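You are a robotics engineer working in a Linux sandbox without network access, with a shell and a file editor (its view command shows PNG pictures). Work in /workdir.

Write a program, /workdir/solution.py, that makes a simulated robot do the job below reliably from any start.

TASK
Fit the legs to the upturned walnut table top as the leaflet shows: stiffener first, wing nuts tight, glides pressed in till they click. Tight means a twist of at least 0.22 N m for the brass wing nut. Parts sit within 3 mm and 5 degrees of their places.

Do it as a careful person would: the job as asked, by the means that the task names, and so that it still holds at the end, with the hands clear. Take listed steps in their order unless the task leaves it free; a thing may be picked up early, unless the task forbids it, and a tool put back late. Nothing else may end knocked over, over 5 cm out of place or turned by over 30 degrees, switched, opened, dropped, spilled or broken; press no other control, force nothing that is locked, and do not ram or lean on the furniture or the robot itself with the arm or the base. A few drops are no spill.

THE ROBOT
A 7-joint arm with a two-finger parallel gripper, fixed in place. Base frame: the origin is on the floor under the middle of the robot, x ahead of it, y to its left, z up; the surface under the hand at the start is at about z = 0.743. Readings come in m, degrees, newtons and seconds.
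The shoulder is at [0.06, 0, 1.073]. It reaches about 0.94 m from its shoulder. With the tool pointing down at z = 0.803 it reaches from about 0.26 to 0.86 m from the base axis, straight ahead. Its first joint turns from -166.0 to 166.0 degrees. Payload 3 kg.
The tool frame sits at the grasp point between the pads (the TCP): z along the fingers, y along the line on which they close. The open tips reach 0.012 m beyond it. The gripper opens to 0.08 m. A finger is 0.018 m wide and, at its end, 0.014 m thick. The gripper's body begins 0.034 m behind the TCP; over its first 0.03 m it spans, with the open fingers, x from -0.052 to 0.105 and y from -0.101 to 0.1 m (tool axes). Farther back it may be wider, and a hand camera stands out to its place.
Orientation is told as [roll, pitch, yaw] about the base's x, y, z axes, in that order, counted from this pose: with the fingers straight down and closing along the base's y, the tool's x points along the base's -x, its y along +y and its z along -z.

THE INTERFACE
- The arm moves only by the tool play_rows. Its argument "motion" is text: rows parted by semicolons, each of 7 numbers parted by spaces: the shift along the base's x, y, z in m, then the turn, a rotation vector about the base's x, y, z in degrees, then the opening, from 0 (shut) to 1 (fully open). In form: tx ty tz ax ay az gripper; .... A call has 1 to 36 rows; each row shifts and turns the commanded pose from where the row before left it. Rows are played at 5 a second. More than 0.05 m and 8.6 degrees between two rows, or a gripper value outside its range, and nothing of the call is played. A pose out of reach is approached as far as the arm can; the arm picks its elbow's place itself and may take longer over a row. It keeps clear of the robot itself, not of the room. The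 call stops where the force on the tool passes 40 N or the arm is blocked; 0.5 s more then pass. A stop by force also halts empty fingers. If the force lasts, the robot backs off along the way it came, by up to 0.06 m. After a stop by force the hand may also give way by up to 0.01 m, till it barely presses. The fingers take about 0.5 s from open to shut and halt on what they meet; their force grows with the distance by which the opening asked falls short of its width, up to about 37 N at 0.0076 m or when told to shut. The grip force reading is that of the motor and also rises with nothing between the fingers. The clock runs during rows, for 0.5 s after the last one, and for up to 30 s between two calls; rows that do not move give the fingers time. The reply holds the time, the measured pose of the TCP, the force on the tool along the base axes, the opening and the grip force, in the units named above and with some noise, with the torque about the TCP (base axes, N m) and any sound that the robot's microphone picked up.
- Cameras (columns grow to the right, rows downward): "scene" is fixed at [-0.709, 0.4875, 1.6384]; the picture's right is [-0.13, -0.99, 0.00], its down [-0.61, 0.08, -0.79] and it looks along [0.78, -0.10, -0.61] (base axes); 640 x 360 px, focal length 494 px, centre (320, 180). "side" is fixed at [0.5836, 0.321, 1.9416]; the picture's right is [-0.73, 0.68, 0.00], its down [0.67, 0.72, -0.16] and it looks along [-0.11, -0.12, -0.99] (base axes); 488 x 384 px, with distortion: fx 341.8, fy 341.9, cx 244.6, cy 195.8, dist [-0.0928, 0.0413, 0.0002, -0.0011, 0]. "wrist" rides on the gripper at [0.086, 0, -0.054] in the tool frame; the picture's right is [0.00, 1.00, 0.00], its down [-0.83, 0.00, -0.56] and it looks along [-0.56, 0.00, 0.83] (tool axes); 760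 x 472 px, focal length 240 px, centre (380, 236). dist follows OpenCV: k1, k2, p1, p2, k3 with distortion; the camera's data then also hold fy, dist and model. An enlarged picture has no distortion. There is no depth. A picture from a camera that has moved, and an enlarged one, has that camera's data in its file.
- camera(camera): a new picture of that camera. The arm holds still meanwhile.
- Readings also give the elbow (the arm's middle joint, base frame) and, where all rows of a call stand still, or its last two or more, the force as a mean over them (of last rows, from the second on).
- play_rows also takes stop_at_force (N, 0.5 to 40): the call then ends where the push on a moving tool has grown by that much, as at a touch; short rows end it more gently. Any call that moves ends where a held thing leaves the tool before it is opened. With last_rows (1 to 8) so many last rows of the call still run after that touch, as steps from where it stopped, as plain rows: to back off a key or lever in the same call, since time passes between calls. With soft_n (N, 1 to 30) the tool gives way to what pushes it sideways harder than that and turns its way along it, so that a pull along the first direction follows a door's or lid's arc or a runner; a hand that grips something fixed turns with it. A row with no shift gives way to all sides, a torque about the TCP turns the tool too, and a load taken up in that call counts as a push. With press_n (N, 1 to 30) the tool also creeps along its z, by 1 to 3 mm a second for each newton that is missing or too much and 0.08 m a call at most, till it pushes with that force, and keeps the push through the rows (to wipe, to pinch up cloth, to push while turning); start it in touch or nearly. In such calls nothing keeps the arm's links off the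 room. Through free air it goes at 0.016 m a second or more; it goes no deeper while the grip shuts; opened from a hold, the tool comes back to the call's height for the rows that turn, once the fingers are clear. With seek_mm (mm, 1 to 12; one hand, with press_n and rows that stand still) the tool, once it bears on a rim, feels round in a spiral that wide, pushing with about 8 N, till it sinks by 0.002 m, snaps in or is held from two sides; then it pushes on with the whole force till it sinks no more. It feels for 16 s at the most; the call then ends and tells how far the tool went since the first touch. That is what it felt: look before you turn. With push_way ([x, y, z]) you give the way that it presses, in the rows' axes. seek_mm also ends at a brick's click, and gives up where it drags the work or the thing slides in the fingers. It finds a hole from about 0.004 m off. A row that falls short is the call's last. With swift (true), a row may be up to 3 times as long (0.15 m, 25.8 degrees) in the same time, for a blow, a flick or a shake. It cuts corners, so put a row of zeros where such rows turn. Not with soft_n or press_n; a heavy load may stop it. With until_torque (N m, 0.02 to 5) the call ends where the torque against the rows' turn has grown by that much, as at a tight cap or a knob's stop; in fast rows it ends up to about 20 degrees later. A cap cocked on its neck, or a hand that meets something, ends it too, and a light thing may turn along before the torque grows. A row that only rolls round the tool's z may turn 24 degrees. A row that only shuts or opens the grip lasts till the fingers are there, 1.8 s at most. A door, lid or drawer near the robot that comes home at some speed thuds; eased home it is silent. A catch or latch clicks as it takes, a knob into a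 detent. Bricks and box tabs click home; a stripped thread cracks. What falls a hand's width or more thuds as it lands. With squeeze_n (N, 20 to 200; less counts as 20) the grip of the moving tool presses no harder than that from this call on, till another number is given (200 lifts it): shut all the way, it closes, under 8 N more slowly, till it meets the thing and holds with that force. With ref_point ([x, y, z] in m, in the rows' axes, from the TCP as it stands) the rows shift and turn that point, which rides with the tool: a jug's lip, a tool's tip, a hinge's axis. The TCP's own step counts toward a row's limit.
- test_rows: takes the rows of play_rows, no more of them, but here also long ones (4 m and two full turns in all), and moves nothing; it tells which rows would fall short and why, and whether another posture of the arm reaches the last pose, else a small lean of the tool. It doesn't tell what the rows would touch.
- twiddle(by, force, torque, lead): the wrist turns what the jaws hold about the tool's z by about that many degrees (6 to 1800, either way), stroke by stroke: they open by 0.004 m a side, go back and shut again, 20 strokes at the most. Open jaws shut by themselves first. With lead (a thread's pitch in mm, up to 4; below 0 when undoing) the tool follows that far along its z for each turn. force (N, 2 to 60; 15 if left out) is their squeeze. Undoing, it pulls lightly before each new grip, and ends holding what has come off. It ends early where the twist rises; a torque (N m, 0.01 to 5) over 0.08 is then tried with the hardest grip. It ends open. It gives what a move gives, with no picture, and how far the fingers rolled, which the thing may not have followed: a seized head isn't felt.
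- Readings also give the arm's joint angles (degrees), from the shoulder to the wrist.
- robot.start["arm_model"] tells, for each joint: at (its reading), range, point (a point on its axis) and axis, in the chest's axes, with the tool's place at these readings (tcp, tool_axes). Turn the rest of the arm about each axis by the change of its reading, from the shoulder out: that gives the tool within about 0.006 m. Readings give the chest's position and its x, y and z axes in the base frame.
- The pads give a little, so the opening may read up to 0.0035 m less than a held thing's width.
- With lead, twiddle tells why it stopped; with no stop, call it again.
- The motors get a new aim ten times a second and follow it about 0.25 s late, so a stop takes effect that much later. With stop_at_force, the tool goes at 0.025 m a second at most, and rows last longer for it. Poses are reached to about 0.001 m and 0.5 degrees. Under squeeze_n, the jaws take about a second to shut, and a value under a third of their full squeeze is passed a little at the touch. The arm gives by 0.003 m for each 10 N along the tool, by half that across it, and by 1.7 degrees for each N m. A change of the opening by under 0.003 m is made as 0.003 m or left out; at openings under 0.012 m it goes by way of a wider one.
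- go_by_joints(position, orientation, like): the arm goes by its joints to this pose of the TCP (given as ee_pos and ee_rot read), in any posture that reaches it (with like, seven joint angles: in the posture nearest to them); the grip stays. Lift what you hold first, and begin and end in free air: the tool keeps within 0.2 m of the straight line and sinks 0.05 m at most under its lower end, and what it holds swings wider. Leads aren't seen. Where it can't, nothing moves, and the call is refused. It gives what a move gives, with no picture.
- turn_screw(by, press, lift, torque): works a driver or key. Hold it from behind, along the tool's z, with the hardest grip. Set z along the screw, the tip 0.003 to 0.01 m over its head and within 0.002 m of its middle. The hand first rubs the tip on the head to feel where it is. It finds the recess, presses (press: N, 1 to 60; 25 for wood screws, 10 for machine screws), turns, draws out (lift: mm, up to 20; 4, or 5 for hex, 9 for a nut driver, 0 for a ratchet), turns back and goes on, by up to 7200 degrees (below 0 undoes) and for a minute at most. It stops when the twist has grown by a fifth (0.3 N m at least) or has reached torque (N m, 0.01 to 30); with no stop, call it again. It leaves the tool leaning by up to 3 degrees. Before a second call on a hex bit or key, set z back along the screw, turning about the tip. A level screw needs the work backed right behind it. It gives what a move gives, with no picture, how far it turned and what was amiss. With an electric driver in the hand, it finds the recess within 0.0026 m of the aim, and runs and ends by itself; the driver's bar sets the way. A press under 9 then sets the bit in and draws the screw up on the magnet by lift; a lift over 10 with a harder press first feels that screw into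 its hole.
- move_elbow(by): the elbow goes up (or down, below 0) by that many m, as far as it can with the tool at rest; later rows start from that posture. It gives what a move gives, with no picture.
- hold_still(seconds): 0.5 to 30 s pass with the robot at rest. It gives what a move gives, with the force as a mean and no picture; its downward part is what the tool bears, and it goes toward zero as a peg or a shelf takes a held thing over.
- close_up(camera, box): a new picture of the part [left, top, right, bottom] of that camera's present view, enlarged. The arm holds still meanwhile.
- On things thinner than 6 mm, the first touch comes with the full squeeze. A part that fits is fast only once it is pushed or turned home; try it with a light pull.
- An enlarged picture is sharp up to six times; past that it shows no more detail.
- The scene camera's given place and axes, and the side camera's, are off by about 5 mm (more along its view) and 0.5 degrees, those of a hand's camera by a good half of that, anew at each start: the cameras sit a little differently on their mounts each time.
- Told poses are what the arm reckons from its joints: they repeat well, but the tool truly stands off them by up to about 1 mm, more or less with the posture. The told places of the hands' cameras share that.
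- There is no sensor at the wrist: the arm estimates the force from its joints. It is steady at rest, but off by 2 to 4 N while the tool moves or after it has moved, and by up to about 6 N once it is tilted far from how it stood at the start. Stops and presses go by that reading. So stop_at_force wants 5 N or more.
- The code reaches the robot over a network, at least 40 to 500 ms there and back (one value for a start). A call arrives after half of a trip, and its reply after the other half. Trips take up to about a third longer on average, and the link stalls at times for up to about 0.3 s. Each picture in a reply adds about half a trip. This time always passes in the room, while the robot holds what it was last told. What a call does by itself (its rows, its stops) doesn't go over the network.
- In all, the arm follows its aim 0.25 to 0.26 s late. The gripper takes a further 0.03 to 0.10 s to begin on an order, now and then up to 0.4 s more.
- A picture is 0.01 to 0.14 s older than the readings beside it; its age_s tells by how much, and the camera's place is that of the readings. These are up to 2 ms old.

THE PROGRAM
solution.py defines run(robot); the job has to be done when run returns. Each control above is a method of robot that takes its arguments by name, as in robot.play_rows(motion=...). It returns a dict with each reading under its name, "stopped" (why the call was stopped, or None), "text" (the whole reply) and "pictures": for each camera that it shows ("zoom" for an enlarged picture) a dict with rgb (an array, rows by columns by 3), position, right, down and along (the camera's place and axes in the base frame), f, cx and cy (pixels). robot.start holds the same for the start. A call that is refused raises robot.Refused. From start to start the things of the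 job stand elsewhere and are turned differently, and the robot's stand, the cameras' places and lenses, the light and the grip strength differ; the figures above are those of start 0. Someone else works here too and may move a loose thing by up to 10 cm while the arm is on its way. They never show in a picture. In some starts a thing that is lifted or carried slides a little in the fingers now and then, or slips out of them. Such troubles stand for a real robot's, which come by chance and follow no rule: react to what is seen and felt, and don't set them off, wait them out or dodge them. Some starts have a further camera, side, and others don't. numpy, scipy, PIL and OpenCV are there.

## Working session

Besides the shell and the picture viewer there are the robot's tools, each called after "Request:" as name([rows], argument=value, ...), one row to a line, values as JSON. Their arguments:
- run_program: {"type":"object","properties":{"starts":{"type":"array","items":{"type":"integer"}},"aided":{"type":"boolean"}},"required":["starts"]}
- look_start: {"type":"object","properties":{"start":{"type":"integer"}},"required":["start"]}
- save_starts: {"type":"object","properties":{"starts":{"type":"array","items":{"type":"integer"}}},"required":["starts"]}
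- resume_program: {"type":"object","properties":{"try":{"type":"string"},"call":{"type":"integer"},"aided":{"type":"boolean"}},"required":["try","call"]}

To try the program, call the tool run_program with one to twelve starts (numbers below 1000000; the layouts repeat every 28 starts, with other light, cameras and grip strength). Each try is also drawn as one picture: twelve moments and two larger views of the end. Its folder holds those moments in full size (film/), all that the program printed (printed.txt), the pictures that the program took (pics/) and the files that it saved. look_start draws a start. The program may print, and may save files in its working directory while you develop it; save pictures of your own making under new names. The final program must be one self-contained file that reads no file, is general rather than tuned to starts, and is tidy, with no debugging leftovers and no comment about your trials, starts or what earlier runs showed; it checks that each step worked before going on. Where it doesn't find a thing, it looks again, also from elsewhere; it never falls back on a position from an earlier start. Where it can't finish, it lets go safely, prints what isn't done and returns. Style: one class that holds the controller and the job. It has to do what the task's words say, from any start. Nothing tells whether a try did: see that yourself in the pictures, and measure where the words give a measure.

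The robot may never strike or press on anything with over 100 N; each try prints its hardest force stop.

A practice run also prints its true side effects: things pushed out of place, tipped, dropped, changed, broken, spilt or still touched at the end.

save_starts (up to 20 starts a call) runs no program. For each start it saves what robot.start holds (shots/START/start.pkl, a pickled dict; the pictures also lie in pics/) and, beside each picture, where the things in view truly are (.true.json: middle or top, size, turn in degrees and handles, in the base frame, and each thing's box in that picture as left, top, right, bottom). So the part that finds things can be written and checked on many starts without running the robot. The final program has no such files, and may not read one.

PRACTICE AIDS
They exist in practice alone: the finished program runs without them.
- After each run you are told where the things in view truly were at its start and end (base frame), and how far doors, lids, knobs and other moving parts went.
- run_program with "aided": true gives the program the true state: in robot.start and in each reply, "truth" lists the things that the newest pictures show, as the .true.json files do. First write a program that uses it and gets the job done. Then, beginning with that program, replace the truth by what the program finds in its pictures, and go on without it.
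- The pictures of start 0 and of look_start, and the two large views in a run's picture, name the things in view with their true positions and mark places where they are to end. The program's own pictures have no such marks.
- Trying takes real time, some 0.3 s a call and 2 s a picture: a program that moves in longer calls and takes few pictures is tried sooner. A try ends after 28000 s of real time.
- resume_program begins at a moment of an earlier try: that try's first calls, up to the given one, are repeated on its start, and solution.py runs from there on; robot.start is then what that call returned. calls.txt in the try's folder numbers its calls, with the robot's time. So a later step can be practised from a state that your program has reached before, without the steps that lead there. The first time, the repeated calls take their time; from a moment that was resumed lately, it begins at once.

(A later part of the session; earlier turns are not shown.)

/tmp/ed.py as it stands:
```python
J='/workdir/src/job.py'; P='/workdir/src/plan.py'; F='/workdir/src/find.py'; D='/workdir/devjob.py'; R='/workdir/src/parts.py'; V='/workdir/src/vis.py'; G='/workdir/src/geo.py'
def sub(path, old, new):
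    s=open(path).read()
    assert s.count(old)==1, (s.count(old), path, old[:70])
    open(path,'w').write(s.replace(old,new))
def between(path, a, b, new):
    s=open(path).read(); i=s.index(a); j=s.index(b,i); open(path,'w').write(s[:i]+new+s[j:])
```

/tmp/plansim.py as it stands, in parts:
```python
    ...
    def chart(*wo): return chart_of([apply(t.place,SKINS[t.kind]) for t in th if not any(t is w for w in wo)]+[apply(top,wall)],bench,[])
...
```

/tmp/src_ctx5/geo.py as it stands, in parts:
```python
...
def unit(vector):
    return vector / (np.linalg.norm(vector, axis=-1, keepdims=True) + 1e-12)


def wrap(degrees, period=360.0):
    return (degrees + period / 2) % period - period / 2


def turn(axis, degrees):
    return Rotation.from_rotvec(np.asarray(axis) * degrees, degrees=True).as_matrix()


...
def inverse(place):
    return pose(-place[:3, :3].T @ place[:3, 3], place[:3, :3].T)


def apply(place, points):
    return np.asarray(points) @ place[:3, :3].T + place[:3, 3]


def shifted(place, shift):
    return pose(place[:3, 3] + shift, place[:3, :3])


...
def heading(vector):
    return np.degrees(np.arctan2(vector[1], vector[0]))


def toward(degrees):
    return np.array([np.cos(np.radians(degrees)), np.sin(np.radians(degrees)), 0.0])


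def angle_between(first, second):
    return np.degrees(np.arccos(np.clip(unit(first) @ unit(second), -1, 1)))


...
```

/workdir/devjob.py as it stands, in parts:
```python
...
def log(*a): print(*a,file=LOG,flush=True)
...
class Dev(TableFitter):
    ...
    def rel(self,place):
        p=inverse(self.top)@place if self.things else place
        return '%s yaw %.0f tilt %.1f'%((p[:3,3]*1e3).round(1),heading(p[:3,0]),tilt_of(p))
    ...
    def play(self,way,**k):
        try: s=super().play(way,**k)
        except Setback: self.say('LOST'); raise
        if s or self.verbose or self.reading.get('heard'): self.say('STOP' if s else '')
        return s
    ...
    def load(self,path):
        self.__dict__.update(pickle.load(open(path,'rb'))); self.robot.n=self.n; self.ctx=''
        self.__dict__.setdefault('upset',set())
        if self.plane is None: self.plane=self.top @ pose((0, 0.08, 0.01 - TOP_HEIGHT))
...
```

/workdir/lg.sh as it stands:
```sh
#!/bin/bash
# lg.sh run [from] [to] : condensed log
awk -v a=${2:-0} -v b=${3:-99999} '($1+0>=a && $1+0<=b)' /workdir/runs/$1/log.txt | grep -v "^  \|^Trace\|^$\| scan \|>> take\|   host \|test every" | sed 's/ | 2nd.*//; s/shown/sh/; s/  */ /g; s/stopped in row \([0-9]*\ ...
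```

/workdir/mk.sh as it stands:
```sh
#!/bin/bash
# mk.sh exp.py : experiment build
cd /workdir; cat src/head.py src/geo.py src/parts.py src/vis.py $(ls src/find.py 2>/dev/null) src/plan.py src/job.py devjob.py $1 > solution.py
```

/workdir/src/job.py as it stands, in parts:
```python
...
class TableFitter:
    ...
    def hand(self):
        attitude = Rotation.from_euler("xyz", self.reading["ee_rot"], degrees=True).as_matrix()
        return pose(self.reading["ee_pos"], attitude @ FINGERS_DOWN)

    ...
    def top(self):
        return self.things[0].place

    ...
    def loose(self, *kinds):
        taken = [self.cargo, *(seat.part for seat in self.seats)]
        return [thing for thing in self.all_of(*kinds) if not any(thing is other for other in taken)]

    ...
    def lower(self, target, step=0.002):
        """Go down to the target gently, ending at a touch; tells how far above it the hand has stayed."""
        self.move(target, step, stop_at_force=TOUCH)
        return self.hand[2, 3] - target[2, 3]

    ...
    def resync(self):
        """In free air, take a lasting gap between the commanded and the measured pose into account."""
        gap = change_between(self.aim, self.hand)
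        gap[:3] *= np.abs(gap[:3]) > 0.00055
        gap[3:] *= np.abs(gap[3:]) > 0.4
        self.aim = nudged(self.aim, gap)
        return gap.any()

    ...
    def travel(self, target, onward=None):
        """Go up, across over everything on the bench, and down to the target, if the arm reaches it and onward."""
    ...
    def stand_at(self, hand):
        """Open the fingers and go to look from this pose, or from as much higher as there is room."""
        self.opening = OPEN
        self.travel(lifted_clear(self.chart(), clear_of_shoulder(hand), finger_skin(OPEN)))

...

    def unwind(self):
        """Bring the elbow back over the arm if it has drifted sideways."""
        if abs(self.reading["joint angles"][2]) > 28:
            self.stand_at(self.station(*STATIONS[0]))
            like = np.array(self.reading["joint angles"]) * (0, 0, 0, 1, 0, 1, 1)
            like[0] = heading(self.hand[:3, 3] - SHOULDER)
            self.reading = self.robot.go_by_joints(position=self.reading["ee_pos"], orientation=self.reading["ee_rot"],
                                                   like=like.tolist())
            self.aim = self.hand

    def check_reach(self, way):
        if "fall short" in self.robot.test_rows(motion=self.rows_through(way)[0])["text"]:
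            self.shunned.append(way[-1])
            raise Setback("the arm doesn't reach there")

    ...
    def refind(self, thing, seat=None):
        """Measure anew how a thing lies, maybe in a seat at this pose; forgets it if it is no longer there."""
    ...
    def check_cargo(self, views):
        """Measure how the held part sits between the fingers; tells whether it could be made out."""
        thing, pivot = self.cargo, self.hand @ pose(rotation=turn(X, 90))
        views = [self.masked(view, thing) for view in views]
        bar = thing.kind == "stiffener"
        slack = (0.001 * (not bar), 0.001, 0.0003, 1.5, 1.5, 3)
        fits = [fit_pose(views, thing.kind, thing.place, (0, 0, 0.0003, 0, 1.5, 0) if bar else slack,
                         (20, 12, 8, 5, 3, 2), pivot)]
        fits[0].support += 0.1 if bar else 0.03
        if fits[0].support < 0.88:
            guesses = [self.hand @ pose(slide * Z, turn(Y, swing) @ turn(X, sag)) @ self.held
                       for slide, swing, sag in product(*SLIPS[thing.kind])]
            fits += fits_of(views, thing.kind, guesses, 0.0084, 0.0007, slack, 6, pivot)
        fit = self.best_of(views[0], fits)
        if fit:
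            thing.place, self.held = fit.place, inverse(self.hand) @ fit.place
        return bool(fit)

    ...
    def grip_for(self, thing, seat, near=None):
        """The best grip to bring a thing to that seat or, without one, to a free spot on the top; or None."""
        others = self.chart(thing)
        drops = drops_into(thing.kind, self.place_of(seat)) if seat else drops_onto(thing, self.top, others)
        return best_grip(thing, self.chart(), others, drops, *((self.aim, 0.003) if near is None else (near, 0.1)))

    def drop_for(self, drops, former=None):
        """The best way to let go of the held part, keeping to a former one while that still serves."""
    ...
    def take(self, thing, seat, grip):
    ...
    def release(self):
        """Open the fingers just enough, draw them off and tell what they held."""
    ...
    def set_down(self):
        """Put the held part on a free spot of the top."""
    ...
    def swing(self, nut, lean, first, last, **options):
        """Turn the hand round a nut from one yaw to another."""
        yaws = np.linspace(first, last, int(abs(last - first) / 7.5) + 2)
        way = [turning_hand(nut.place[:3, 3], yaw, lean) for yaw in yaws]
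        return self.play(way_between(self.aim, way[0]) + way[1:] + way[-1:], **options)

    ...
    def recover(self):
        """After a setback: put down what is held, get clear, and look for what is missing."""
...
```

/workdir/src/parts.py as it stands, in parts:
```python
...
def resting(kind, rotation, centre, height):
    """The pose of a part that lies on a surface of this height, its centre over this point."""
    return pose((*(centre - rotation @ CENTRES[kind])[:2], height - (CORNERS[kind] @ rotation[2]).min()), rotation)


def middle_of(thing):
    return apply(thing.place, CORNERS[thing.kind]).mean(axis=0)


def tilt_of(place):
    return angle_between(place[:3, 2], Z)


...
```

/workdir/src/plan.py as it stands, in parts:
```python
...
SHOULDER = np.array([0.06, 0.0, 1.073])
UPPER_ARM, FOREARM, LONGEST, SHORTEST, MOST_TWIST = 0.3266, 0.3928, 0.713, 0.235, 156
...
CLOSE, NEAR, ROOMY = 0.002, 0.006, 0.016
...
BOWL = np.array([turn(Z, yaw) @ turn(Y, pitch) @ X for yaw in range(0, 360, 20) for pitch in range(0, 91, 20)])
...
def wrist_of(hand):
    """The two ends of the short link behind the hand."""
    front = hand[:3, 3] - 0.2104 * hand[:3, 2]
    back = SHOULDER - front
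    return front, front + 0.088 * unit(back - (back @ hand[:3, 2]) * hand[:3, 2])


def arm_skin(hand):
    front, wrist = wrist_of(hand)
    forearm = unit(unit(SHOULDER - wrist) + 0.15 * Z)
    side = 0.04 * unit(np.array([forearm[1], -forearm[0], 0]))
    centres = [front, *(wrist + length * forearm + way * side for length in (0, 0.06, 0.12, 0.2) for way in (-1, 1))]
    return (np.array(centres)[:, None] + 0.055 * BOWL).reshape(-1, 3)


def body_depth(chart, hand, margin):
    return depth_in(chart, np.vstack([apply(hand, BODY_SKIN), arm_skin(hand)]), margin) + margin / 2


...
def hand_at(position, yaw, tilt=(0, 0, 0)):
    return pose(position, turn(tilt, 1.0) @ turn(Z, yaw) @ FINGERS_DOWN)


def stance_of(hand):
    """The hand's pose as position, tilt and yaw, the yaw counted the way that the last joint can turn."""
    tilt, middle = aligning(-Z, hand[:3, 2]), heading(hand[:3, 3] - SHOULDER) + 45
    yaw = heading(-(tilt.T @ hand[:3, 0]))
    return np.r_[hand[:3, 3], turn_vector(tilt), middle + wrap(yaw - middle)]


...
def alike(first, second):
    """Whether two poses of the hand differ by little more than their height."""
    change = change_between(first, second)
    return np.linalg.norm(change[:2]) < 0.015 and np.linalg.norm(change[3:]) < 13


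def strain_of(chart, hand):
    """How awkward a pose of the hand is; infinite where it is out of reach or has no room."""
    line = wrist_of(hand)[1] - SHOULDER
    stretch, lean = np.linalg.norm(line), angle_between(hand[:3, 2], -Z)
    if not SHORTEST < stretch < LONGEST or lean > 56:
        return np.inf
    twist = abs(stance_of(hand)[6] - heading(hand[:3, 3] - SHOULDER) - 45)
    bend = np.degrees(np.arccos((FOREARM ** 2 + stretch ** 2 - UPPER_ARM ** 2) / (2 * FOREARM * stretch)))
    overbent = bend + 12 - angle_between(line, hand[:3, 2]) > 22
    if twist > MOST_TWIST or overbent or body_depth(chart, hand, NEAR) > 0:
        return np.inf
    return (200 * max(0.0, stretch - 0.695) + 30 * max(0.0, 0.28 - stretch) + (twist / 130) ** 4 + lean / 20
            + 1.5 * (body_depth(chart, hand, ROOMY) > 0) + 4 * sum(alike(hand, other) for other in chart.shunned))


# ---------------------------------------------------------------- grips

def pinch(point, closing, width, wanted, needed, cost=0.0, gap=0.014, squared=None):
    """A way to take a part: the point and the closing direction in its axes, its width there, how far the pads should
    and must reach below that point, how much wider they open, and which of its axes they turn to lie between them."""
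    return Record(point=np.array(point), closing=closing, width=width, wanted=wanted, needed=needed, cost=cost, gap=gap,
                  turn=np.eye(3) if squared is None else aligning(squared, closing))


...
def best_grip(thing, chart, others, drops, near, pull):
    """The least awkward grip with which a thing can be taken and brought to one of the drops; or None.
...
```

Request:
resume_program(try="026_start3", call=295)

```text
start 3: the program crashed; ended at 1091 s after 323 calls; force stops 0; side effects: none; picture: runs/041_start3/film.png
truly, at the start (base frame, m): steel stiffener middle [0.636, 0.063, 0.747], turned 47.0 degrees; steel leg frame middle [0.204, 0.487, 0.8], turned -46.0 degrees; steel leg frame middle [0.592, 0.127, 0.8], turned -43.0 degrees; wide washer middle [0.088, 0.477, 0.767], turned -45.0 degrees; wide washer middle [0.131, 0.52, 0.767], turned -45.0 degrees; wide washer middle [0.173, 0.562, 0.767], turned -45.0 degrees; wide washer middle [0.216, 0.604, 0.767], turned -45.0 degrees; brass wing nut middle [0.733, 0.081, 0.75], turned -71.0 degrees; white glide middle [0.386, 0.643, 0.75], turned -109.0 degrees; brass wing nut middle [0.579, -0.072, 0.75], turned 100.0 degrees; white glide middle [0.179, 0.262, 0.75], turned -158.0 degrees; brass wing nut middle [0.779, 0.022, 0.75], turned 157.0 degrees; white glide middle [0.101, 0.695, 0.75], turned 118.0 degrees; brass wing nut middle [0.806, 0.273, 0.75], turned -134.0 degrees; white glide middle [0.359, 0.728, 0.75], turned 171.0 degrees; fittings holder middle [0.132, 0.561, 0.753], turned -45.0 degrees
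truly, at the end (base frame, m): steel stiffener middle [0.403, 0.304, 0.764], turned 135.0 degrees; steel leg frame middle [0.3, 0.407, 0.831], turned -45.0 degrees; steel leg frame middle [0.505, 0.2, 0.831], turned -45.0 degrees; wide washer middle [0.273, 0.379, 0.776], turned -15.0 degrees; wide washer middle [0.33, 0.435, 0.776], turned -14.0 degrees; brass wing nut middle [0.443, 0.333, 0.778], turned -87.0 degrees; white glide middle [0.386, 0.643, 0.75], turned -109.0 degrees; brass wing nut middle [0.579, -0.072, 0.75], turned 100.0 degrees; white glide middle [0.478, 0.378, 0.781], turned -113.0 degrees; brass wing nut middle [0.779, 0.022, 0.75], turned 157.0 degrees; white glide middle [0.101, 0.695, 0.75], turned 118.0 degrees; brass wing nut middle [0.806, 0.273, 0.75], turned -134.0 degrees; white glide middle [0.359, 0.728, 0.75], turned 171.0 degrees; leaflet middle [0.669, 0.515, 0.873], turned -36.0 degrees; walnut table top middle [0.403, 0.304, 0.766], turned -45.0 degrees
Traceback (most recent call last):
  File "solution.py", line 1839, in run
    c.stand_at(hand_at(middle_of(nut)+0.08*Z,heading(middle_of(nut)))); c.refind(nut); lay(c,nut,range(n*50,n*50+100,20)); log('LAID',c.rel(nut.place),nut.place[2,:3]); continue
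                                                                                       ~~~^^^^^^^^^^^^^^^^^^^^^^^^^^^^^^^
  File "solution.py", line 1818, in lay
    g=min(G,key=lambda g:abs(angle_between(g.hand[:3,2],-Z)-26)+g.cost); c.approach=lambda *a:g
ValueError: min() iterable argument is empty
```

```bash
cd /workdir; W=140 ./lg.sh 041_start3 | grep -v " rf .* OK\|>> \|forget" | head -70; grep "LAID\|PLAN\|RESULT\|^SB" runs/041_start3/log.txt
```

```text
298 unwind [ -9.8 19.9 32.4 137.1 -10.2 19.2 -29.7] [ 40.8 -28. -0.1 151.7 0.4 56.2 -4.4]
308 shut pos [731.7 80.9 760.4] F [-1.92 0.89 2.25] Tz 0.01 w 0.0374 
LAID [ 1.5 39.6 11.8] yaw 101 tilt 119.7 [-0. 0.87 -0.5 ]
PLAN [ 1.5 39.6 11.8] yaw 101 tilt 119.7 [-0. 0.87 -0.5 ] w 0.038 lean 34 cost 14.4
329 STOP pos [443.6 322.8 786.1] F [-1.7 0. 0.8] Tz -0.09 w 0.0513 stopped in row 10: the force on the tool changed by as much as was asked;
329 lower off [ 0.18 -0.72 7.04 0.24 0.2 0.01] F [-1.7 0. 0.8]
331 shut pos [443.4 323.4 786.1] F [-1.3 -0.04 0.39] Tz -0.12 w 0.0371 
336 cc nut OK slip [ 0.46 -0.07 -0.42 0.12 0.06 -0.21] sup 0.75 sh 1.00 ovl 0.55
RESULT [-60.8 111.7 0.5] yaw 148 tilt 0.4
347 unwind [ 16.2 50.9 33.5 85.2 -2.6 89.5 -145.5] [ 40.9 -27.9 0.2 151.5 -0.5 56.3 -3.6]
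358 shut pos [441.1 427.1 791.6] F [-0.56 0.78 1.9 ] Tz 0.05 w 0.0374 
361 STOP pos [422.2 338.1 853.1] F [-2.3 1.08 -6.08] Tz -0.07 w 0.0374 stopped in row 22: the arm was blocked (forearm on something outside)
SB stopped in row 22: the arm was blocked (forearm on something outside); the commanded pose is now the measured one
364 cc nut OK slip [ 0.25 0.35 -0.88 -1.21 -0.03 -0.47] sup 0.80 sh 1.00 ovl 0.94
377 check_top top OK [0.3 0.1 0. ] yaw -0 tilt 0.0 sup 0.97 sh 0.95 ovl 0.70
380 unwind [ 87.1 -38.3 -43.9 150. -28.7 62.8 19.1] [ 41. -27.9 -0.1 151.6 0. 56.1 -4.4]
390 shut pos [329. 230.7 791.7] F [-1.18 -0.49 2.08] Tz 0.19 w 0.0374 
393 STOP pos [418.9 329.7 834.7] F [-1.08 1.41 -3.48] Tz -0.14 w 0.0374 stopped in row 20: the arm was blocked (forearm on something outside
SB stopped in row 20: the arm was blocked (forearm on something outside); the commanded pose is now the measured one
396 cc nut OK slip [ 0.27 -0.45 -0.79 1.56 0.48 0.3 ] sup 0.68 sh 1.00 ovl 0.95
409 check_top top OK [ 0.1 -0.2 -0. ] yaw -0 tilt 0.0 sup 0.99 sh 0.95 ovl 0.69
412 unwind [ 73.9 -32.4 -31.8 150.7 -18.9 59.2 11.1] [ 40.8 -27.7 -0.1 151.6 0. 56.1 -4.5]
424 shut pos [329.5 231.4 792.4] F [-1.05 -1.22 2.57] Tz 0.11 w 0.0374 
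LAID [-1.8 38. 12.2] yaw -38 tilt 120.1 [-0. 0.87 -0.5 ]
435 unwind [ 72.6 14.5 -29.4 141. -105.9 18.9 -37.3] [ 40.8 -27.7 0. 151.2 0.2 56.7 -4.2]
PLAN [-1.8 38. 12.2] yaw -38 tilt 120.1 [-0. 0.87 -0.5 ] w 0.038 lean 26 cost 14.3
447 STOP pos [416.2 330.3 786. ] F [-1.3 0.6 1.8] Tz -0.02 w 0.052 stopped in row 10: the force on the tool changed by as much as was asked;
447 lower off [-0.27 -0.37 7.12 -0.1 0.09 -0.08] F [-1.3 0.6 1.8]
449 shut pos [416.2 330.2 785.9] F [-1.28 0.27 1.43] Tz 0.02 w 0.0371 
450 LOST pos [416. 330.4 805.8] F [-2.9 0.8 -1.7] Tz -0.21 w 0.0 stopped in row 5: the held thing left the tool; the commanded pose is now t
450 SETBACK in take the part has slipped out of the fingers
SB the part has slipped out of the fingers
457 check_top top OK [-0. 0.1 0. ] yaw -0 tilt 0.0 sup 0.97 sh 0.95 ovl 0.69
460 unwind [-71.7 57.5 120.7 147.6 -48.1 77.1 35.1] [ 68.8 -31.1 -27. 151. -15.9 58.3 8.6]
PLAN [-5.8 29.5 12. ] yaw -16 tilt 119.7 [-0. 0.87 -0.49] w 0.015 lean 0 cost 43.4
473 shut pos [413.1 326.2 786.5] F [-1.26 0.22 2.49] Tz -0.09 w 0.0156 
477 cc nut NO slip [ 0.16 0.01 -2.53 0.05 17.27 0.16] sup 0.31 sh 0.80 ovl 0.65
RESULT [ 3.1 -99.8 12.1] yaw -32 tilt 120.0
485 unwind [100.9 -5.1 -64. 163.9 -14.7 18.9 -53.7] [ 40.9 -27.9 -0.1 151.7 0.1 56. -4.3]
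PLAN [ 3.1 -99.8 12.1] yaw -32 tilt 120.0 [ 0.01 0.87 -0.5 ] w 0.038 lean 0 cost 43.5
496 STOP pos [325.3 228.7 783.1] F [-0.8 -0.6 0.8] Tz -0.07 w 0.0517 row 7 force
496 lower off [ 0.82 0.21 7.79 -0. -0. 0.06] F [-0.8 -0.6 0.8]
498 shut pos [325.3 228.7 783.1] F [-1.14 -1.06 0.02] Tz -0.07 w 0.0374 
502 cc nut OK slip [ 0.14 -0.06 -0.52 1.06 0.84 0.63] sup 0.76 sh 1.00 ovl 0.98
RESULT [ -7.2 -106.1 12.4] yaw 90 tilt 119.7
PLAN [ -7.2 -106.1 12.4] yaw 90 tilt 119.7 [ 0. 0.87 -0.5 ] w 0.038 lean 34 cost 20.3
523 STOP pos [332.7 223.9 786.1] F [-0.9 -1. 1.2] Tz -0.22 w 0.0513 row 7 force
523 lower off [-0.12 -0.29 7.96 -0.13 -0.01 0.53] F [-0.9 -1. 1.2]
525 shut pos [332.7 224. 786.1] F [-0.93 -0.73 1.08] Tz -0.05 w 0.0371 
530 cc nut OK slip [ 0.44 0.24 -0.73 -0.07 -0.46 0.76] sup 0.78 sh 1.00 ovl 0.56
RESULT [-61.4 113.2 0.8] yaw 158 tilt 0.4
541 unwind [ 8. 56. 44.9 85.5 -11.1 89.8 -140.8] [ 40.9 -27.4 -0.1 151.2 -0.1 56.5 -4.5]
551 shut pos [442. 428.5 791.5] F [-0.45 -0.11 1.64] Tz 0.13 w 0.0374 
559 rf nut NO [-2.9 42.9 24. ] yaw -120 tilt 65.7 sup 0.06 sh 1.00 ovl 0.00
LAID [-7.3 44.1 23.9] yaw -120 tilt 65.8 [-0.01 -0.91 0.41]
562 unwind [ 4.4 14.3 29.9 140. 68. 32.9 -132.6] [ 40.8 -28. 0.1 151.7 0. 56.2 -4.7]
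563 test would fall short: row 7 (row 7: the arm is stretched; short by 0.009 m and 0.0 degrees; another posture of the arm reaches the last
SB the arm doesn't reach there
570 check_top top OK [-0. 0.2 0. ] yaw -0 tilt 0.0 sup 0.98 sh 0.95 ovl 0.69
PLAN [ 1.8 39.2 12.1] yaw 59 tilt 120.1 [-0. 0.87 -0.5 ] w 0.038 lean 26 cost 14.3
581 STOP pos [434.6 318.7 786. ] F [-1.8 -1.2 3.4] Tz -0.15 w 0.052 stopped in row 10: the force on the tool changed by as much as was asked
581 lower off [-0.32 0.14 7.12 0.05 0.2 -0.28] F [-1.8 -1.2 3.4]
583 shut pos [434.5 318.8 786. ] F [-2.34 -0.74 1.94] Tz -0.15 w 0.0371 
587 cc nut OK slip [ 0.03 -0.09 -1.33 -0.46 0.71 0.4 ] sup 0.81 sh 1.00 ovl 0.97
RESULT [ 59.8 113.2 0.5] yaw -149 tilt 0.6
597 unwind [ 69.9 56.4 -34.9 78.5 -1.9 96. -38.3] [ 40.8 -27.9 0.2 151.6 -0.2 56.1 -3.9]
607 shut pos [526.4 343. 791.4] F [-0.34 -0.93 1.07] Tz 0.01 w 0.0374 
615 rf nut NO [-7.4 30.7 23.8] yaw -38 tilt 65.8 sup 0.13 sh 1.00 ovl 0.00
LAID [-4.7 33.9 23.8] yaw -40 tilt 65.8 [ 0. -0.91 0.41]
LAID [ 1.5 39.6 11.8] yaw 101 tilt 119.7 [-0.    0.87 -0.5 ]
PLAN [ 1.5 39.6 11.8] yaw 101 tilt 119.7 [-0.    0.87 -0.5 ] w 0.038 lean 34 cost 14.4
RESULT [-60.8 111.7   0.5] yaw 148 tilt 0.4
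SB stopped in row 22: the arm was blocked (forearm on something outside); the commanded pose is now the measured one
SB stopped in row 20: the arm was blocked (forearm on something outside); the commanded pose is now the measured one
LAID [-1.8 38.  12.2] yaw -38 tilt 120.1 [-0.    0.87 -0.5 ]
PLAN [-1.8 38.  12.2] yaw -38 tilt 120.1 [-0.    0.87 -0.5 ] w 0.038 lean 26 cost 14.3
SB the part has slipped out of the fingers
PLAN [-5.8 29.5 12. ] yaw -16 tilt 119.7 [-0.    0.87 -0.49] w 0.015 lean 0 cost 43.4
RESULT [  3.1 -99.8  12.1] yaw -32 tilt 120.0
PLAN [  3.1 -99.8  12.1] yaw -32 tilt 120.0 [ 0.01  0.87 -0.5 ] w 0.038 lean 0 cost 43.5
RESULT [  -7.2 -106.1   12.4] yaw 90 tilt 119.7
PLAN [  -7.2 -106.1   12.4] yaw 90 tilt 119.7 [ 0.    0.87 -0.5 ] w 0.038 lean 34 cost 20.3
RESULT [-61.4 113.2   0.8] yaw 158 tilt 0.4
LAID [-7.3 44.1 23.9] yaw -120 tilt 65.8 [-0.01 -0.91  0.41]
SB the arm doesn't reach there
PLAN [ 1.8 39.2 12.1] yaw 59 tilt 120.1 [-0.    0.87 -0.5 ] w 0.038 lean 26 cost 14.3
RESULT [ 59.8 113.2   0.5] yaw -149 tilt 0.6
LAID [-4.7 33.9 23.8] yaw -40 tilt 65.8 [ 0.   -0.91  0.41]
```

```bash
cd /workdir; ls runs/041_start3 runs/041_start3/film; sed -n 358,363p runs/041_start3/calls.txt | cut -c1-300; python - <<'EOF'
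import pickle,glob,numpy as np
d=pickle.load(open(glob.glob('/workdir/shots/*/start.pkl')[0],'rb'))
print(d['arm_model']); print(d['joint angles'], d['elbow'], d['ee_pos'])
EOF
cat runs/*/log.txt | grep "blocked" | cut -c1-170
```

```text
runs/041_start3:
calls.txt
dbg
film
film.png
log.txt
pics
printed.txt
solution.py
views.pkl

runs/041_start3/film:
00_447s.png
01_496s.png
02_526s.png
03_585s.png
04_618s.png
05_687s.png
06_726s.png
07_811s.png
08_854s.png
09_949s.png
10_999s.png
11_1091s.png
358 570.7 s play_rows
359 572.3 s play_rows
360 572.6 s test_rows
361 579.1 s play_rows
362 579.6 s test_rows
363 585.2 s play_rows
{'at': [66.96, -14.59, 18.6, 136.94, 5.51, 57.07, 81.97], 'range': [[-164.0, 164.0], [-99.0, 99.0], [-164.0, 164.0], [6.0, 174.0], [-164.0, 164.0], [-33.0, 179.0], [-209.0, 119.0]], 'point': [[0.06, 0.0, 0.0], [0.06, 0.0, 0.0], [0.0288, -0.0732, 0.3058], [0.0343, 0.0067, 0.3255], [0.0775, 0.3711, 0.1855], [0.0775, 0.3711, 0.1855], [0.0897, 0.4582, 0.0784]], 'axis': [[0.0, 0.0, 1.0], [-0.9202, 0.3914, 0.0], [-0.0986, -0.2318, 0.9678], [-0.993, 0.0869, -0.0803], [0.1168, 0.8308, -0.5441], [-0.9903, 0.1393, 0.0002], [-0.0003, -0.0005, -1.0]], 'slides': [False, False, False, False, False, False, False], 'tcp': [0.0897, 0.4581, -0.0216], 'tool_axes': [[-1.0, -0.0003, 0.0003], [-0.0003, 1.0, -0.0005], [-0.0003, -0.0005, -1.0]]}
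[67.0, -14.6, 18.6, 136.9, 5.5, 57.1, 82.0] [0.034, 0.0069, 1.3991] [0.0896, 0.458, 1.0515]
361 STOP pos [422.2 338.1 853.1] F [-2.3   1.08 -6.08] Tz -0.07 w 0.0374 stopped in row 22: the arm was blocked (forearm on something outside); the commanded pose  
SB stopped in row 22: the arm was blocked (forearm on something outside); the commanded pose is now the measured one
393 STOP pos [418.9 329.7 834.7] F [-1.08  1.41 -3.48] Tz -0.14 w 0.0374 stopped in row 20: the arm was blocked (forearm on something outside); the commanded pose  
SB stopped in row 20: the arm was blocked (forearm on something outside); the commanded pose is now the measured one
```

View /workdir/runs/041_start3/film.png

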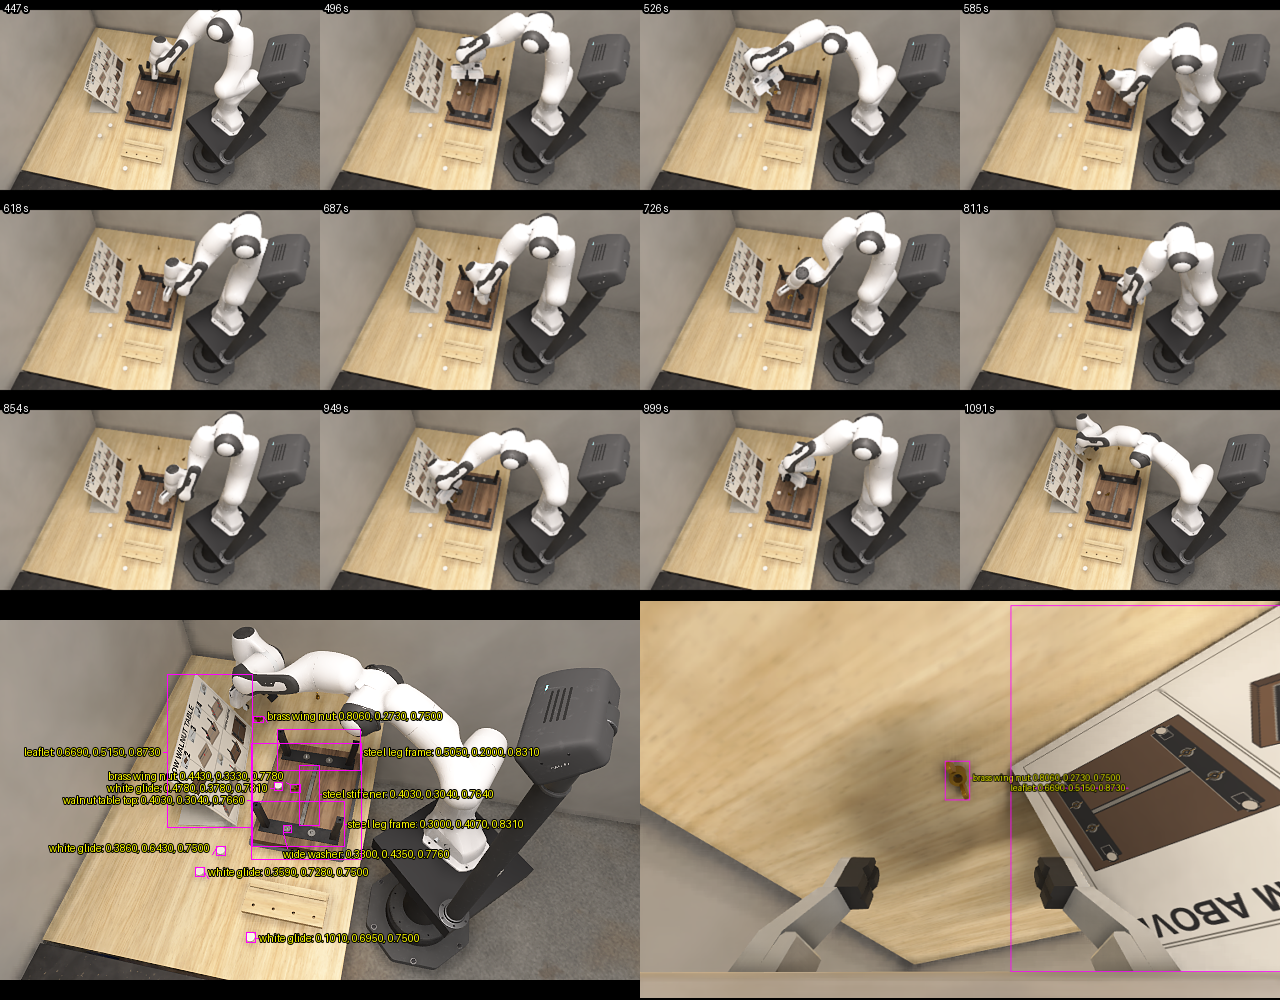

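```bash
cd /workdir; cat > /tmp/c2.py <<'EOF'
exec(open('/tmp/ed.py').read())
between(P,'def arm_skin','def body_depth','''def forearm_of(hand):
    """The way from the wrist along the forearm, with the elbow at its highest; also the way to the shoulder."""
    line = SHOULDER - wrist_of(hand)[1]
    stretch, back = np.linalg.norm(line), unit(line)
    bend = np.degrees(np.arccos(min(1.0, (FOREARM ** 2 + stretch ** 2 - UPPER_ARM ** 2) / (2 * FOREARM * stretch))))
    return turn(unit(np.cross(back, Z)), bend + 12) @ back, back


def arm_skin(hand):
    """The underside of the wrist and of the forearm, which bulges to its left, wherever the elbow may swing."""
    front, (steepest, back) = wrist_of(hand)[0], forearm_of(hand)
    forearms = Rotation.from_rotvec(np.outer((-35, 0, 35), back), degrees=True).apply(steepest)
    lefts = unit(np.cross(hand[:3, 2], forearms))
    wrists = front + 0.088 * np.cross(lefts, hand[:3, 2])
    centres = [wrists + aside * lefts + along * forearms
               for aside, along in ((0, 0), (0.04, 0), (0.08, 0), (0.065, 0.08), (0.03, 0.16), (0, 0.24))]
    return (np.vstack([front, *centres])[:, None] + 0.055 * BOWL).reshape(-1, 3)


''')
between(P,'def strain_of','# ---------------------------------------------------------------- grips','''def strain_of(chart, hand):
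    """How awkward a pose of the hand is; infinite where it is out of reach or has no room."""
    stretch, lean = np.linalg.norm(wrist_of(hand)[1] - SHOULDER), angle_between(hand[:3, 2], -Z)
    if not SHORTEST < stretch < LONGEST or lean > 56:
        return np.inf
    twist = abs(stance_of(hand)[6] - heading(hand[:3, 3] - SHOULDER) - 45)
    forearm, back = forearm_of(hand)
    flex = angle_between(back, -hand[:3, 2]) - angle_between(back, forearm)
    if twist > MOST_TWIST or flex < -22 or body_depth(chart, hand, NEAR) > 0:
        return np.inf
    return (200 * max(0.0, stretch - 0.695) + 30 * max(0.0, 0.28 - stretch) + (twist / 130) ** 4 + lean / 20
            + max(0.0, 19 - flex) / 15 + 1.5 * (body_depth(chart, hand, ROOMY) > 0)
            + 4 * sum(alike(hand, other) for other in chart.shunned))


''')
sub(D,'''        if s or self.verbose''','''        with open('joints.pkl','ab') as f: pickle.dump((self.robot.n,self.hand,self.reading['joint angles'],self.reading['elbow'],s),f)
        if s or self.verbose''')
EOF
python /tmp/c2.py; cat /tmp/lanes.py; (timeout 550 python /tmp/plansim.py 0 1 2 3 4 5 6 > /tmp/o1.txt 2>&1 &) ; timeout 550 python /tmp/plansim.py 7 8 9 10 11 12 13 > /tmp/o2.txt 2>&1; sleep 10; cat /tmp/o1.txt /tmp/o2.txt
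```

```text
exec(open('/workdir/dev.py').read())
L=pickle.load(open('/workdir/layouts.pkl','rb'))
for s in range(14):
    th=L[s]; top=th[0].place; bench=top[2,3]-TOP_HEIGHT
    things=[th[0]]+[t for t in th if t.kind=='leaflet']+[Record(kind='frame',place=top@pose((x,0,0))) for x in(-.145,.145)]
    out=[]; t0=time.time()
    for k,stud in enumerate(STUDS):
        others=[Record(kind='nut',place=top@level(o+(0,0,.006),y)) for j,o in enumerate(STUDS) if j!=k for y in (0,45,90,135)]
        ch=chart_of([apply(t.place,SKINS[t.kind]) for t in things+others],bench,[])
        nut=apply(top,stud+(0,0,.006)); lanes=lanes_at(ch,nut)
        worst=(99,)
        for w in range(0,180,3):
            lane,yaw=best_stroke(lanes,w); lag=(w-yaw+15)%180-15; gain=yaw-lane.last+(lag-28)*(lag<55)
            q=min(gain,30)-3*max(0,lag-64)
            if q<worst[0]: worst=(q,int(lag),int(gain),lane.lean)
        out.append('lag%d g%d l%d'%worst[1:])
    print(s,np.round(top[:2,3],2),' | '.join(out),'%.1fs'%(time.time()-t0),flush=True)
0 s19/5.3 f10/2.9 f10/3.2 w10/3.5 w0/3.4 w10/3.5 w0/3.4 n0/0.9 n0/1.2 n0/0.6 n0/0.7 g0/0.2 g10/1.3 g34/10.4 g0/0.3 12s
1 s0/0.8 f10/3.1 f10/3.0 w10/3.4 w10/3.4 w10/3.4 w10/3.4 n0/1.1 n0/0.8 n0/0.7 n0/1.4 g10/2.7 g0/0.4 g0/0.6 STAGE-g45/17.6->tilt104(5s) g49/6.8 17s
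2 s10/4.3 f10/2.8 f10/2.9 w10/3.3 w0/3.3 w10/3.4 w0/3.3 n0/1.2 n10/3.1 n0/0.9 n0/0.6 g0/0.1 g10/1.2 g0/0.5 g0/0.4 12s
3 s0/1.0 f10/2.9 f10/3.1 w10/3.4 w0/3.4 w10/3.4 w0/3.4 n10/1.9 n0/0.9 n0/1.0 n0/0.7 g0/0.2 g41/8.4 g10/1.2 g0/0.3 13s
4 s0/2.1 f10/3.1 f10/3.3 w10/3.4 w10/3.4 w0/3.4 w10/3.4 n0/1.0 n19/3.0 n0/0.7 n26/4.7w g41/8.9 g10/4.3 g0/0.3 g0/0.3 11s
5 s10/2.1 f10/2.9 f10/2.9 w0/3.4 w0/3.4 w10/3.4 w0/3.4 n0/0.7 n0/0.6 n19/4.7w n0/0.9 g0/0.7 g0/0.4 g0/0.3 STAGE-g41/16.1->tilt104(11s) g34/8.8 23s
7 s0/3.6 f10/2.9 f10/3.0 w10/3.4 w10/3.5 w10/3.4 w0/3.4 n26/7.4 n0/0.8 n0/0.8 n0/0.6 g26/5.3 g0/0.4 g0/0.3 g0/0.3 12s
8 s19/2.9 f14/3.4 f10/3.1 w0/3.4 w10/3.4 w10/3.4 w10/3.4 n0/0.8 n0/0.8 n34/9.4w n0/0.7 g10/1.2 g0/0.3 g0/0.4 g10/1.3 12s
9 s10/3.0 f10/2.8 f14/3.4 w0/3.3 w0/3.3 w10/3.3 w10/3.3 n0/0.9 n0/0.6 n19/3.1 n0/0.7 g41/6.6 g0/0.4 g0/0.1 g0/0.2 11s
10 s0/5.1 f10/2.9 f10/3.0 w10/3.5 w0/3.5 w10/3.5 w0/3.5 n0/0.7 n0/0.9 n0/1.0 n0/1.5 g34/6.5 g0/0.8 g0/0.3 g19/2.3 12s
11 s10/1.9 f10/2.9 f10/3.0 w10/3.4 w10/3.4 w10/3.4 w19/4.4 n0/1.0 n10/1.1 n0/0.9 n0/0.8 g34/6.6 g0/0.3 g0/0.3 g10/1.3 11s
12 s0/1.0 f10/2.8 f10/2.9 w10/3.4 w0/3.3 w10/3.4 w0/3.4 n0/2.2 n0/0.8 n10/1.4 n0/0.8 g0/0.1 g0/0.2 g0/0.2 g26/4.0 12s
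13 s0/4.6 f10/2.9 f10/3.2 w10/3.4 w0/3.5 w10/3.5 w0/3.4 n10/1.1 n10/3.3 n0/1.1 n0/0.9 g26/3.0 g0/0.6 g0/0.3 g0/0.6 12s
```

```bash
cd /workdir; tail -2 /tmp/o1.txt; (timeout 550 python /tmp/rightsim.py nut 0 15 > /tmp/o1.txt 2>&1 &) ; python /tmp/lanes.py; sleep 45; cat /tmp/o1.txt
```

```text
5 s10/2.1 f10/2.9 f10/2.9 w0/3.4 w0/3.4 w10/3.4 w0/3.4 n0/0.7 n0/0.6 n19/4.7w n0/0.9 g0/0.7 g0/0.4 g0/0.3 STAGE-g41/16.1->tilt104(11s) g34/8.8 23s
6 s0/2.1 f10/2.9 f10/3.0 w10/3.4 w10/3.4 w10/3.4 w10/3.4 n10/2.3 n0/0.7 n0/0.8 n0/0.9 g10/1.2 g0/0.3 g19/2.2 g10/1.3 9s
0 [0.44 0.27] lag23 g13 l-32 | lag70 g36 l-32 | lag73 g51 l-12 | lag72 g36 l-32 2.8s
1 [0.4  0.45] lag70 g42 l32 | lag72 g48 l-32 | lag25 g12 l-32 | lag69 g27 l-32 2.8s
2 [ 0.5  -0.02] lag72 g39 l32 | lag69 g26 l-32 | lag70 g45 l0 | lag72 g51 l-32 2.9s
3 [0.4 0.3] lag23 g13 l-32 | lag70 g30 l-32 | lag70 g39 l32 | lag25 g12 l-32 2.9s
4 [0.51 0.41] lag69 g42 l32 | lag70 g48 l-32 | lag25 g12 l-32 | lag23 g13 l-32 3.7s
5 [0.47 0.3 ] lag69 g39 l32 | lag71 g48 l-32 | lag70 g42 l32 | lag25 g12 l-32 3.1s
6 [0.44 0.41] lag24 g14 l-32 | lag71 g48 l-32 | lag70 g39 l32 | lag68 g15 l32 2.8s
7 [0.37 0.41] lag23 g13 l32 | lag71 g48 l-32 | lag23 g13 l-32 | lag70 g48 l-32 2.7s
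8 [0.47 0.38] lag23 g16 l-32 | lag72 g48 l-32 | lag69 g42 l32 | lag67 g21 l32 2.7s
9 [0.6  0.03] lag25 g12 l32 | lag73 g51 l-32 | lag69 g42 l32 | lag65 g15 l32 2.5s
10 [0.33 0.37] lag23 g16 l-32 | lag72 g24 l-32 | lag69 g42 l32 | lag74 g48 l-32 2.8s
11 [0.44 0.48] lag24 g14 l-32 | lag23 g13 l-32 | lag70 g42 l32 | lag24 g11 l-32 3.1s
12 [0.5  0.08] lag69 g42 l32 | lag70 g24 l-32 | lag24 g14 l-32 | lag70 g48 l-32 3.1s
13 [0.37 0.34] lag23 g13 l-32 | lag23 g13 l-32 | lag70 g39 l32 | lag70 g48 l-32 2.8s
11 [474.  28.] t121 w38/l0->t121/l0/h0 w15/l0->t90/l0/h0 seat 5s
3 [292.  20.] t121 w38/l0->t121/l0/h0 w15/l0->t90/l0/h0 w38/l10->t40/l40/h0 seat 7s
7 [357.  16.] t90 w38/l19->t40/l31/h0 seat 4s
10 [400. -60.] t90 w38/l19->t40/l31/h0 seat 4s
6 [227.  51.] t180 w39/l26->t115/l39/h5 w38/l0->t121/l0/h1 w15/l0->t90/l0/h0 w38/l34->t32/l24/h0 seat 8s
13 [343. -26.] t121 w38/l0->t121/l0/h0 w15/l0->t90/l0/h0 seat 4s
7 [368. -71.] t121 w38/l0->t121/l0/h0 w15/l0->t90/l0/h0 w38/l10->t40/l40/h0 seat 7s
8 [49. 28.] t90 w38/l19->t40/l31/h0 seat 2s
11 [401. -92.] t90 seat 0s
0 [233.  23.] t180 w16/l19->t115/l46/h0 w38/l10->t131/l0/h0 w15/l19->t90/l0/h0 w38/l19->t40/l31/h0 seat 14s
12 [187. -41.] t121 w15/l10->t90/l0/h0 seat 1s
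2 [334.  86.] t121 w38/l0->t121/l0/h0 w15/l0->t90/l0/h0 w38/l10->t40/l40/h0 seat 6s
2 [183.   4.] t90 seat 0s
0 [-94.  64.] t90 w15/l41->t90/l0/h0 w38/l26->t20/l44/h0 seat 3s
1 [392. -63.] t180 w16/l41->t115/l24/h0 w15/l0->t90/l0/h0 seat 16s
```

```bash
cd /workdir; cat > /tmp/e8.py <<'EOF'
def lay(c,nut,yaw0):
    others=c.chart(nut)
    D=[Record(place=c.top@resting('nut',turn(Z,yaw)@turn(X,t),np.array([0,y,0]),0),least=0.0005,most=0.008,cost=abs(wrap(yaw-yaw0))/30) for yaw in range(0,360,30) for t in (-78,78) for y in (0.04,-0.04,0.105)]
    g=best_grip(nut,c.chart(),others,lambda held:D if abs(held[1,0])>0.9 else [],c.aim,0.003)
    if not g: return False
    c.approach=lambda *a:g
    try: c.take(nut,None,g)
    finally: del c.approach
    d=c.drop_for(lambda held:D); h=shifted(d.place,d.height*Z)@inverse(c.held)
    c.travel(shifted(h,0.03*Z)); c.lower(h); c.refind(c.release()); return True
def run(robot):
    c=Dev(robot); c.load('/workdir/runs/026_start3/st/c0295.pkl'); c.limit=99
    n=0
    for k in range(16):
      try:
        c.unwind()
        nuts=sorted(c.loose('nut'),key=lambda t:np.linalg.norm(middle_of(t)-c.top[:3,3])); nut=nuts[0]
        if tilt_of(nut.place)<10:
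            n+=1
            c.stand_at(hand_at(middle_of(nut)+0.08*Z,heading(middle_of(nut)))); c.refind(nut)
            if lay(c,nut,n*70): log('LAID',c.rel(nut.place),nut.place[2,:3]); continue
        g=c.grip_for(nut,None)
        log('PLAN',c.rel(nut.place),nut.place[2,:3],'w',g.pinch.width,'lean %.0f'%angle_between(g.hand[:3,2],-Z),'cost %.1f'%g.cost)
        c.take(nut,None,g); c.set_down(); log('RESULT',c.rel(nut.place))
      except Setback as e:
        log('SB',e); c.recover()
EOF
./mk.sh /tmp/e8.py
```

```text
(no output)
```

Request:
resume_program(try="026_start3", call=295)

```text
start 3: the program crashed; ended at 610 s after 83 calls; force stops 0; side effects: none; picture: runs/042_start3/film.png
truly, at the start (base frame, m): steel stiffener middle [0.636, 0.063, 0.747], turned 47.0 degrees; steel leg frame middle [0.204, 0.487, 0.8], turned -46.0 degrees; steel leg frame middle [0.592, 0.127, 0.8], turned -43.0 degrees; wide washer middle [0.088, 0.477, 0.767], turned -45.0 degrees; wide washer middle [0.131, 0.52, 0.767], turned -45.0 degrees; wide washer middle [0.173, 0.562, 0.767], turned -45.0 degrees; wide washer middle [0.216, 0.604, 0.767], turned -45.0 degrees; brass wing nut middle [0.733, 0.081, 0.75], turned -71.0 degrees; white glide middle [0.386, 0.643, 0.75], turned -109.0 degrees; brass wing nut middle [0.579, -0.072, 0.75], turned 100.0 degrees; white glide middle [0.179, 0.262, 0.75], turned -158.0 degrees; brass wing nut middle [0.779, 0.022, 0.75], turned 157.0 degrees; white glide middle [0.101, 0.695, 0.75], turned 118.0 degrees; brass wing nut middle [0.806, 0.273, 0.75], turned -134.0 degrees; white glide middle [0.359, 0.728, 0.75], turned 171.0 degrees; fittings holder middle [0.132, 0.561, 0.753], turned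 -45.0 degrees
truly, at the end (base frame, m): steel stiffener middle [0.403, 0.304, 0.764], turned 135.0 degrees; steel leg frame middle [0.299, 0.406, 0.831], turned -45.0 degrees; steel leg frame middle [0.505, 0.2, 0.831], turned -45.0 degrees; wide washer middle [0.477, 0.173, 0.776], turned -30.0 degrees; wide washer middle [0.272, 0.378, 0.776], turned -15.0 degrees; wide washer middle [0.329, 0.434, 0.776], turned -15.0 degrees; wide washer middle [0.534, 0.229, 0.776], turned -46.0 degrees; brass wing nut middle [0.43, 0.325, 0.778], turned -17.0 degrees; white glide middle [0.386, 0.643, 0.75], turned -109.0 degrees; brass wing nut middle [0.579, -0.072, 0.75], turned 100.0 degrees; white glide middle [0.478, 0.378, 0.781], turned -113.0 degrees; brass wing nut middle [0.779, 0.022, 0.75], turned 157.0 degrees; white glide middle [0.101, 0.695, 0.75], turned 118.0 degrees; brass wing nut middle [0.806, 0.273, 0.75], turned -134.0 degrees; white glide middle [0.359, 0.728, 0.75], turned 171.0 degrees; walnut table top middle [0.403, 0.304, 0.766], turned -45.0 degrees
Traceback (most recent call last):
  File "solution.py", line 1842, in run
    c.unwind()
    ~~~~~~~~^^
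  File "solution.py", line 1803, in unwind
    j=self.reading['joint angles']; super().unwind()
                                    ~~~~~~~~~~~~~~^^
  File "solution.py", line 1119, in unwind
    self.reading = self.robot.go_by_joints(position=self.reading["ee_pos"], orientation=self.reading["ee_rot"],
                   ~~~~~~~~~~~~~~~~~~~~~~~^^^^^^^^^^^^^^^^^^^^^^^^^^^^^^^^^^^^^^^^^^^^^^^^^^^^^^^^^^^^^^^^^^^^^
  File "solution.py", line 1705, in f
    try: r=getattr(s.r,k)(**a)
           ~~~~~~~~~~~~~~^^^^^
Refused: it found no way there; nothing moved
```

```bash
cd /workdir; grep "LAID\|PLAN\|RESULT\|^SB\|shut\|LOST\|check_cargo\| NO " runs/042_start3/log.txt | sed 's/ | 2nd.*//; s/  */ /g' | cut -c1-130
```

```text
PLAN [390.8 76. -31. ] yaw 154 tilt 0.3 [0. 0.01 1. ] w 0.016 lean 0 cost 2.1
315 shut pos [732. 82.2 754.5] F [0.46 0.88 1.69] Tz 0.01 w 0.015 
319 check_cargo nut OK slip [ 0.25 -0.13 -0.9 0.71 -0.54 1.09] sup 0.92 shown 1.00 ovl 0.97
321 LOST pos [430.8 425.4 798.6] F [-1.05 0.08 4.59] Tz 0.01 w 0.0 stopped in row 11: the held thing left the tool; the commanded 
SB the part has slipped out of the fingers
PLAN [-66. 105. -0.] yaw 174 tilt 0.5 [-0.01 -0. 1. ] w 0.016 lean 10 cost 2.6
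345 shut pos [430. 425.2 785.4] F [0.09 0.56 1.31] Tz 0.04 w 0.015 
349 check_cargo nut NO slip [ 0.43 0.04 -0.76 -0.16 -0.02 -0.12] sup 0.52 shown 1.00 ovl 0.86
RESULT [ -0.4 -104.8 0.4] yaw -158 tilt 0.4
367 shut pos [330.8 232.7 790.8] F [-0.54 -0.19 1.11] Tz 0.17 w 0.0374 
LAID [-1.1 42.3 12. ] yaw 28 tilt 119.7 [-0.01 0.87 -0.5 ]
```

```bash
cd /workdir; cat > /tmp/jo.py <<'EOF'
exec(open('/workdir/dev.py').read())
import sys
f=open(f'/workdir/runs/{sys.argv[1]}/joints.pkl','rb'); R=[]
try:
    while True: R.append(pickle.load(f))
except EOFError: pass
last=None
for n,h,j,e,s in R:
    if len(sys.argv)>2 and n<int(sys.argv[2]): continue
    j=np.array(j)
    if last is not None and np.abs(j-last).max()<12: continue
    last=j; fo,back=forearm_of(h); el=np.array(e)-SHOULDER; up=unit(Z-back*back[2]); sw=np.degrees(np.arctan2(el@np.cross(back,up),el@up))
    print(n,(h[:3,3]*1e3).round(),'lean %.0f flex %.0f swivel %.0f'%(angle_between(h[:3,2],-Z),angle_between(back,-h[:3,2])-angle_between(back,fo),sw),j.round(),(s or '')[:30])
EOF
python /tmp/jo.py 042_start3 350; grep -n "move_elbow" -r runs/*/solution.py | head -3
```

```text
350 [329. 230. 786.] lean 10 flex 17 swivel -18 [ -19.   20.   48.  158.  -27.   18. -110.] 
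352 [328. 230. 816.] lean 10 flex 22 swivel -14 [ -34.   14.   65.  160.  -16.   22. -118.] 
353 [329. 230. 846.] lean 10 flex 28 swivel -11 [ -60.   10.   94.  160.   -7.   27. -124.] 
356 [ 346.  248. 1040.] lean 0 flex 57 swivel -22 [-101.   34.  144.  151.  -23.   60.   14.] 
359 [329. 230. 858.] lean 0 flex 21 swivel 0 [ 37.  -5.   4. 165.   1.  20.   4.] 
362 [330. 233. 826.] lean 49 flex 73 swivel -5 [ 40.  23.   8. 131. -18.  75.  -7.] 
370 [429. 323. 816.] lean 29 flex -12 swivel -23 [-14.  32.  50. 150.  15. -13. -63.] 
377 [ 347.  248. 1039.] lean 0 flex 57 swivel -21 [-102.   34.  144.  151.  -22.   60.   14.] 
runs/027_start6/solution.py:1717:    c.reading=robot.move_elbow(by=0.3); J('elbow up'); print(c.reading['text'][:300])
```

```bash
cd /workdir; cat > /tmp/c3.py <<'EOF'
exec(open('/tmp/ed.py').read())
between(J,'    def unwind','    def check_reach','''    def unwind(self):
        """Stretch the arm out and bring the elbow back over it, if that has drifted sideways."""
        if abs(self.reading["joint angles"][2]) > 28:
            way = heading(self.top[:3, 3] - SHOULDER)
            self.stand_at(hand_at(SHOULDER + 0.56 * toward(way), way))
            self.reading = self.robot.move_elbow(by=0.3)
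            self.resync()

''')
sub(J,'fits[0].support += 0.1 if bar else 0.03','fits[0].support += 0.1')
sub(J,'if fits[0].support < 0.88:','if fits[0].support < 0.93:')
EOF
python /tmp/c3.py; sed -i 's/for k in range(16)/for k in range(18)/' /tmp/e8.py; ./mk.sh /tmp/e8.py
```

```text
(no output)
```

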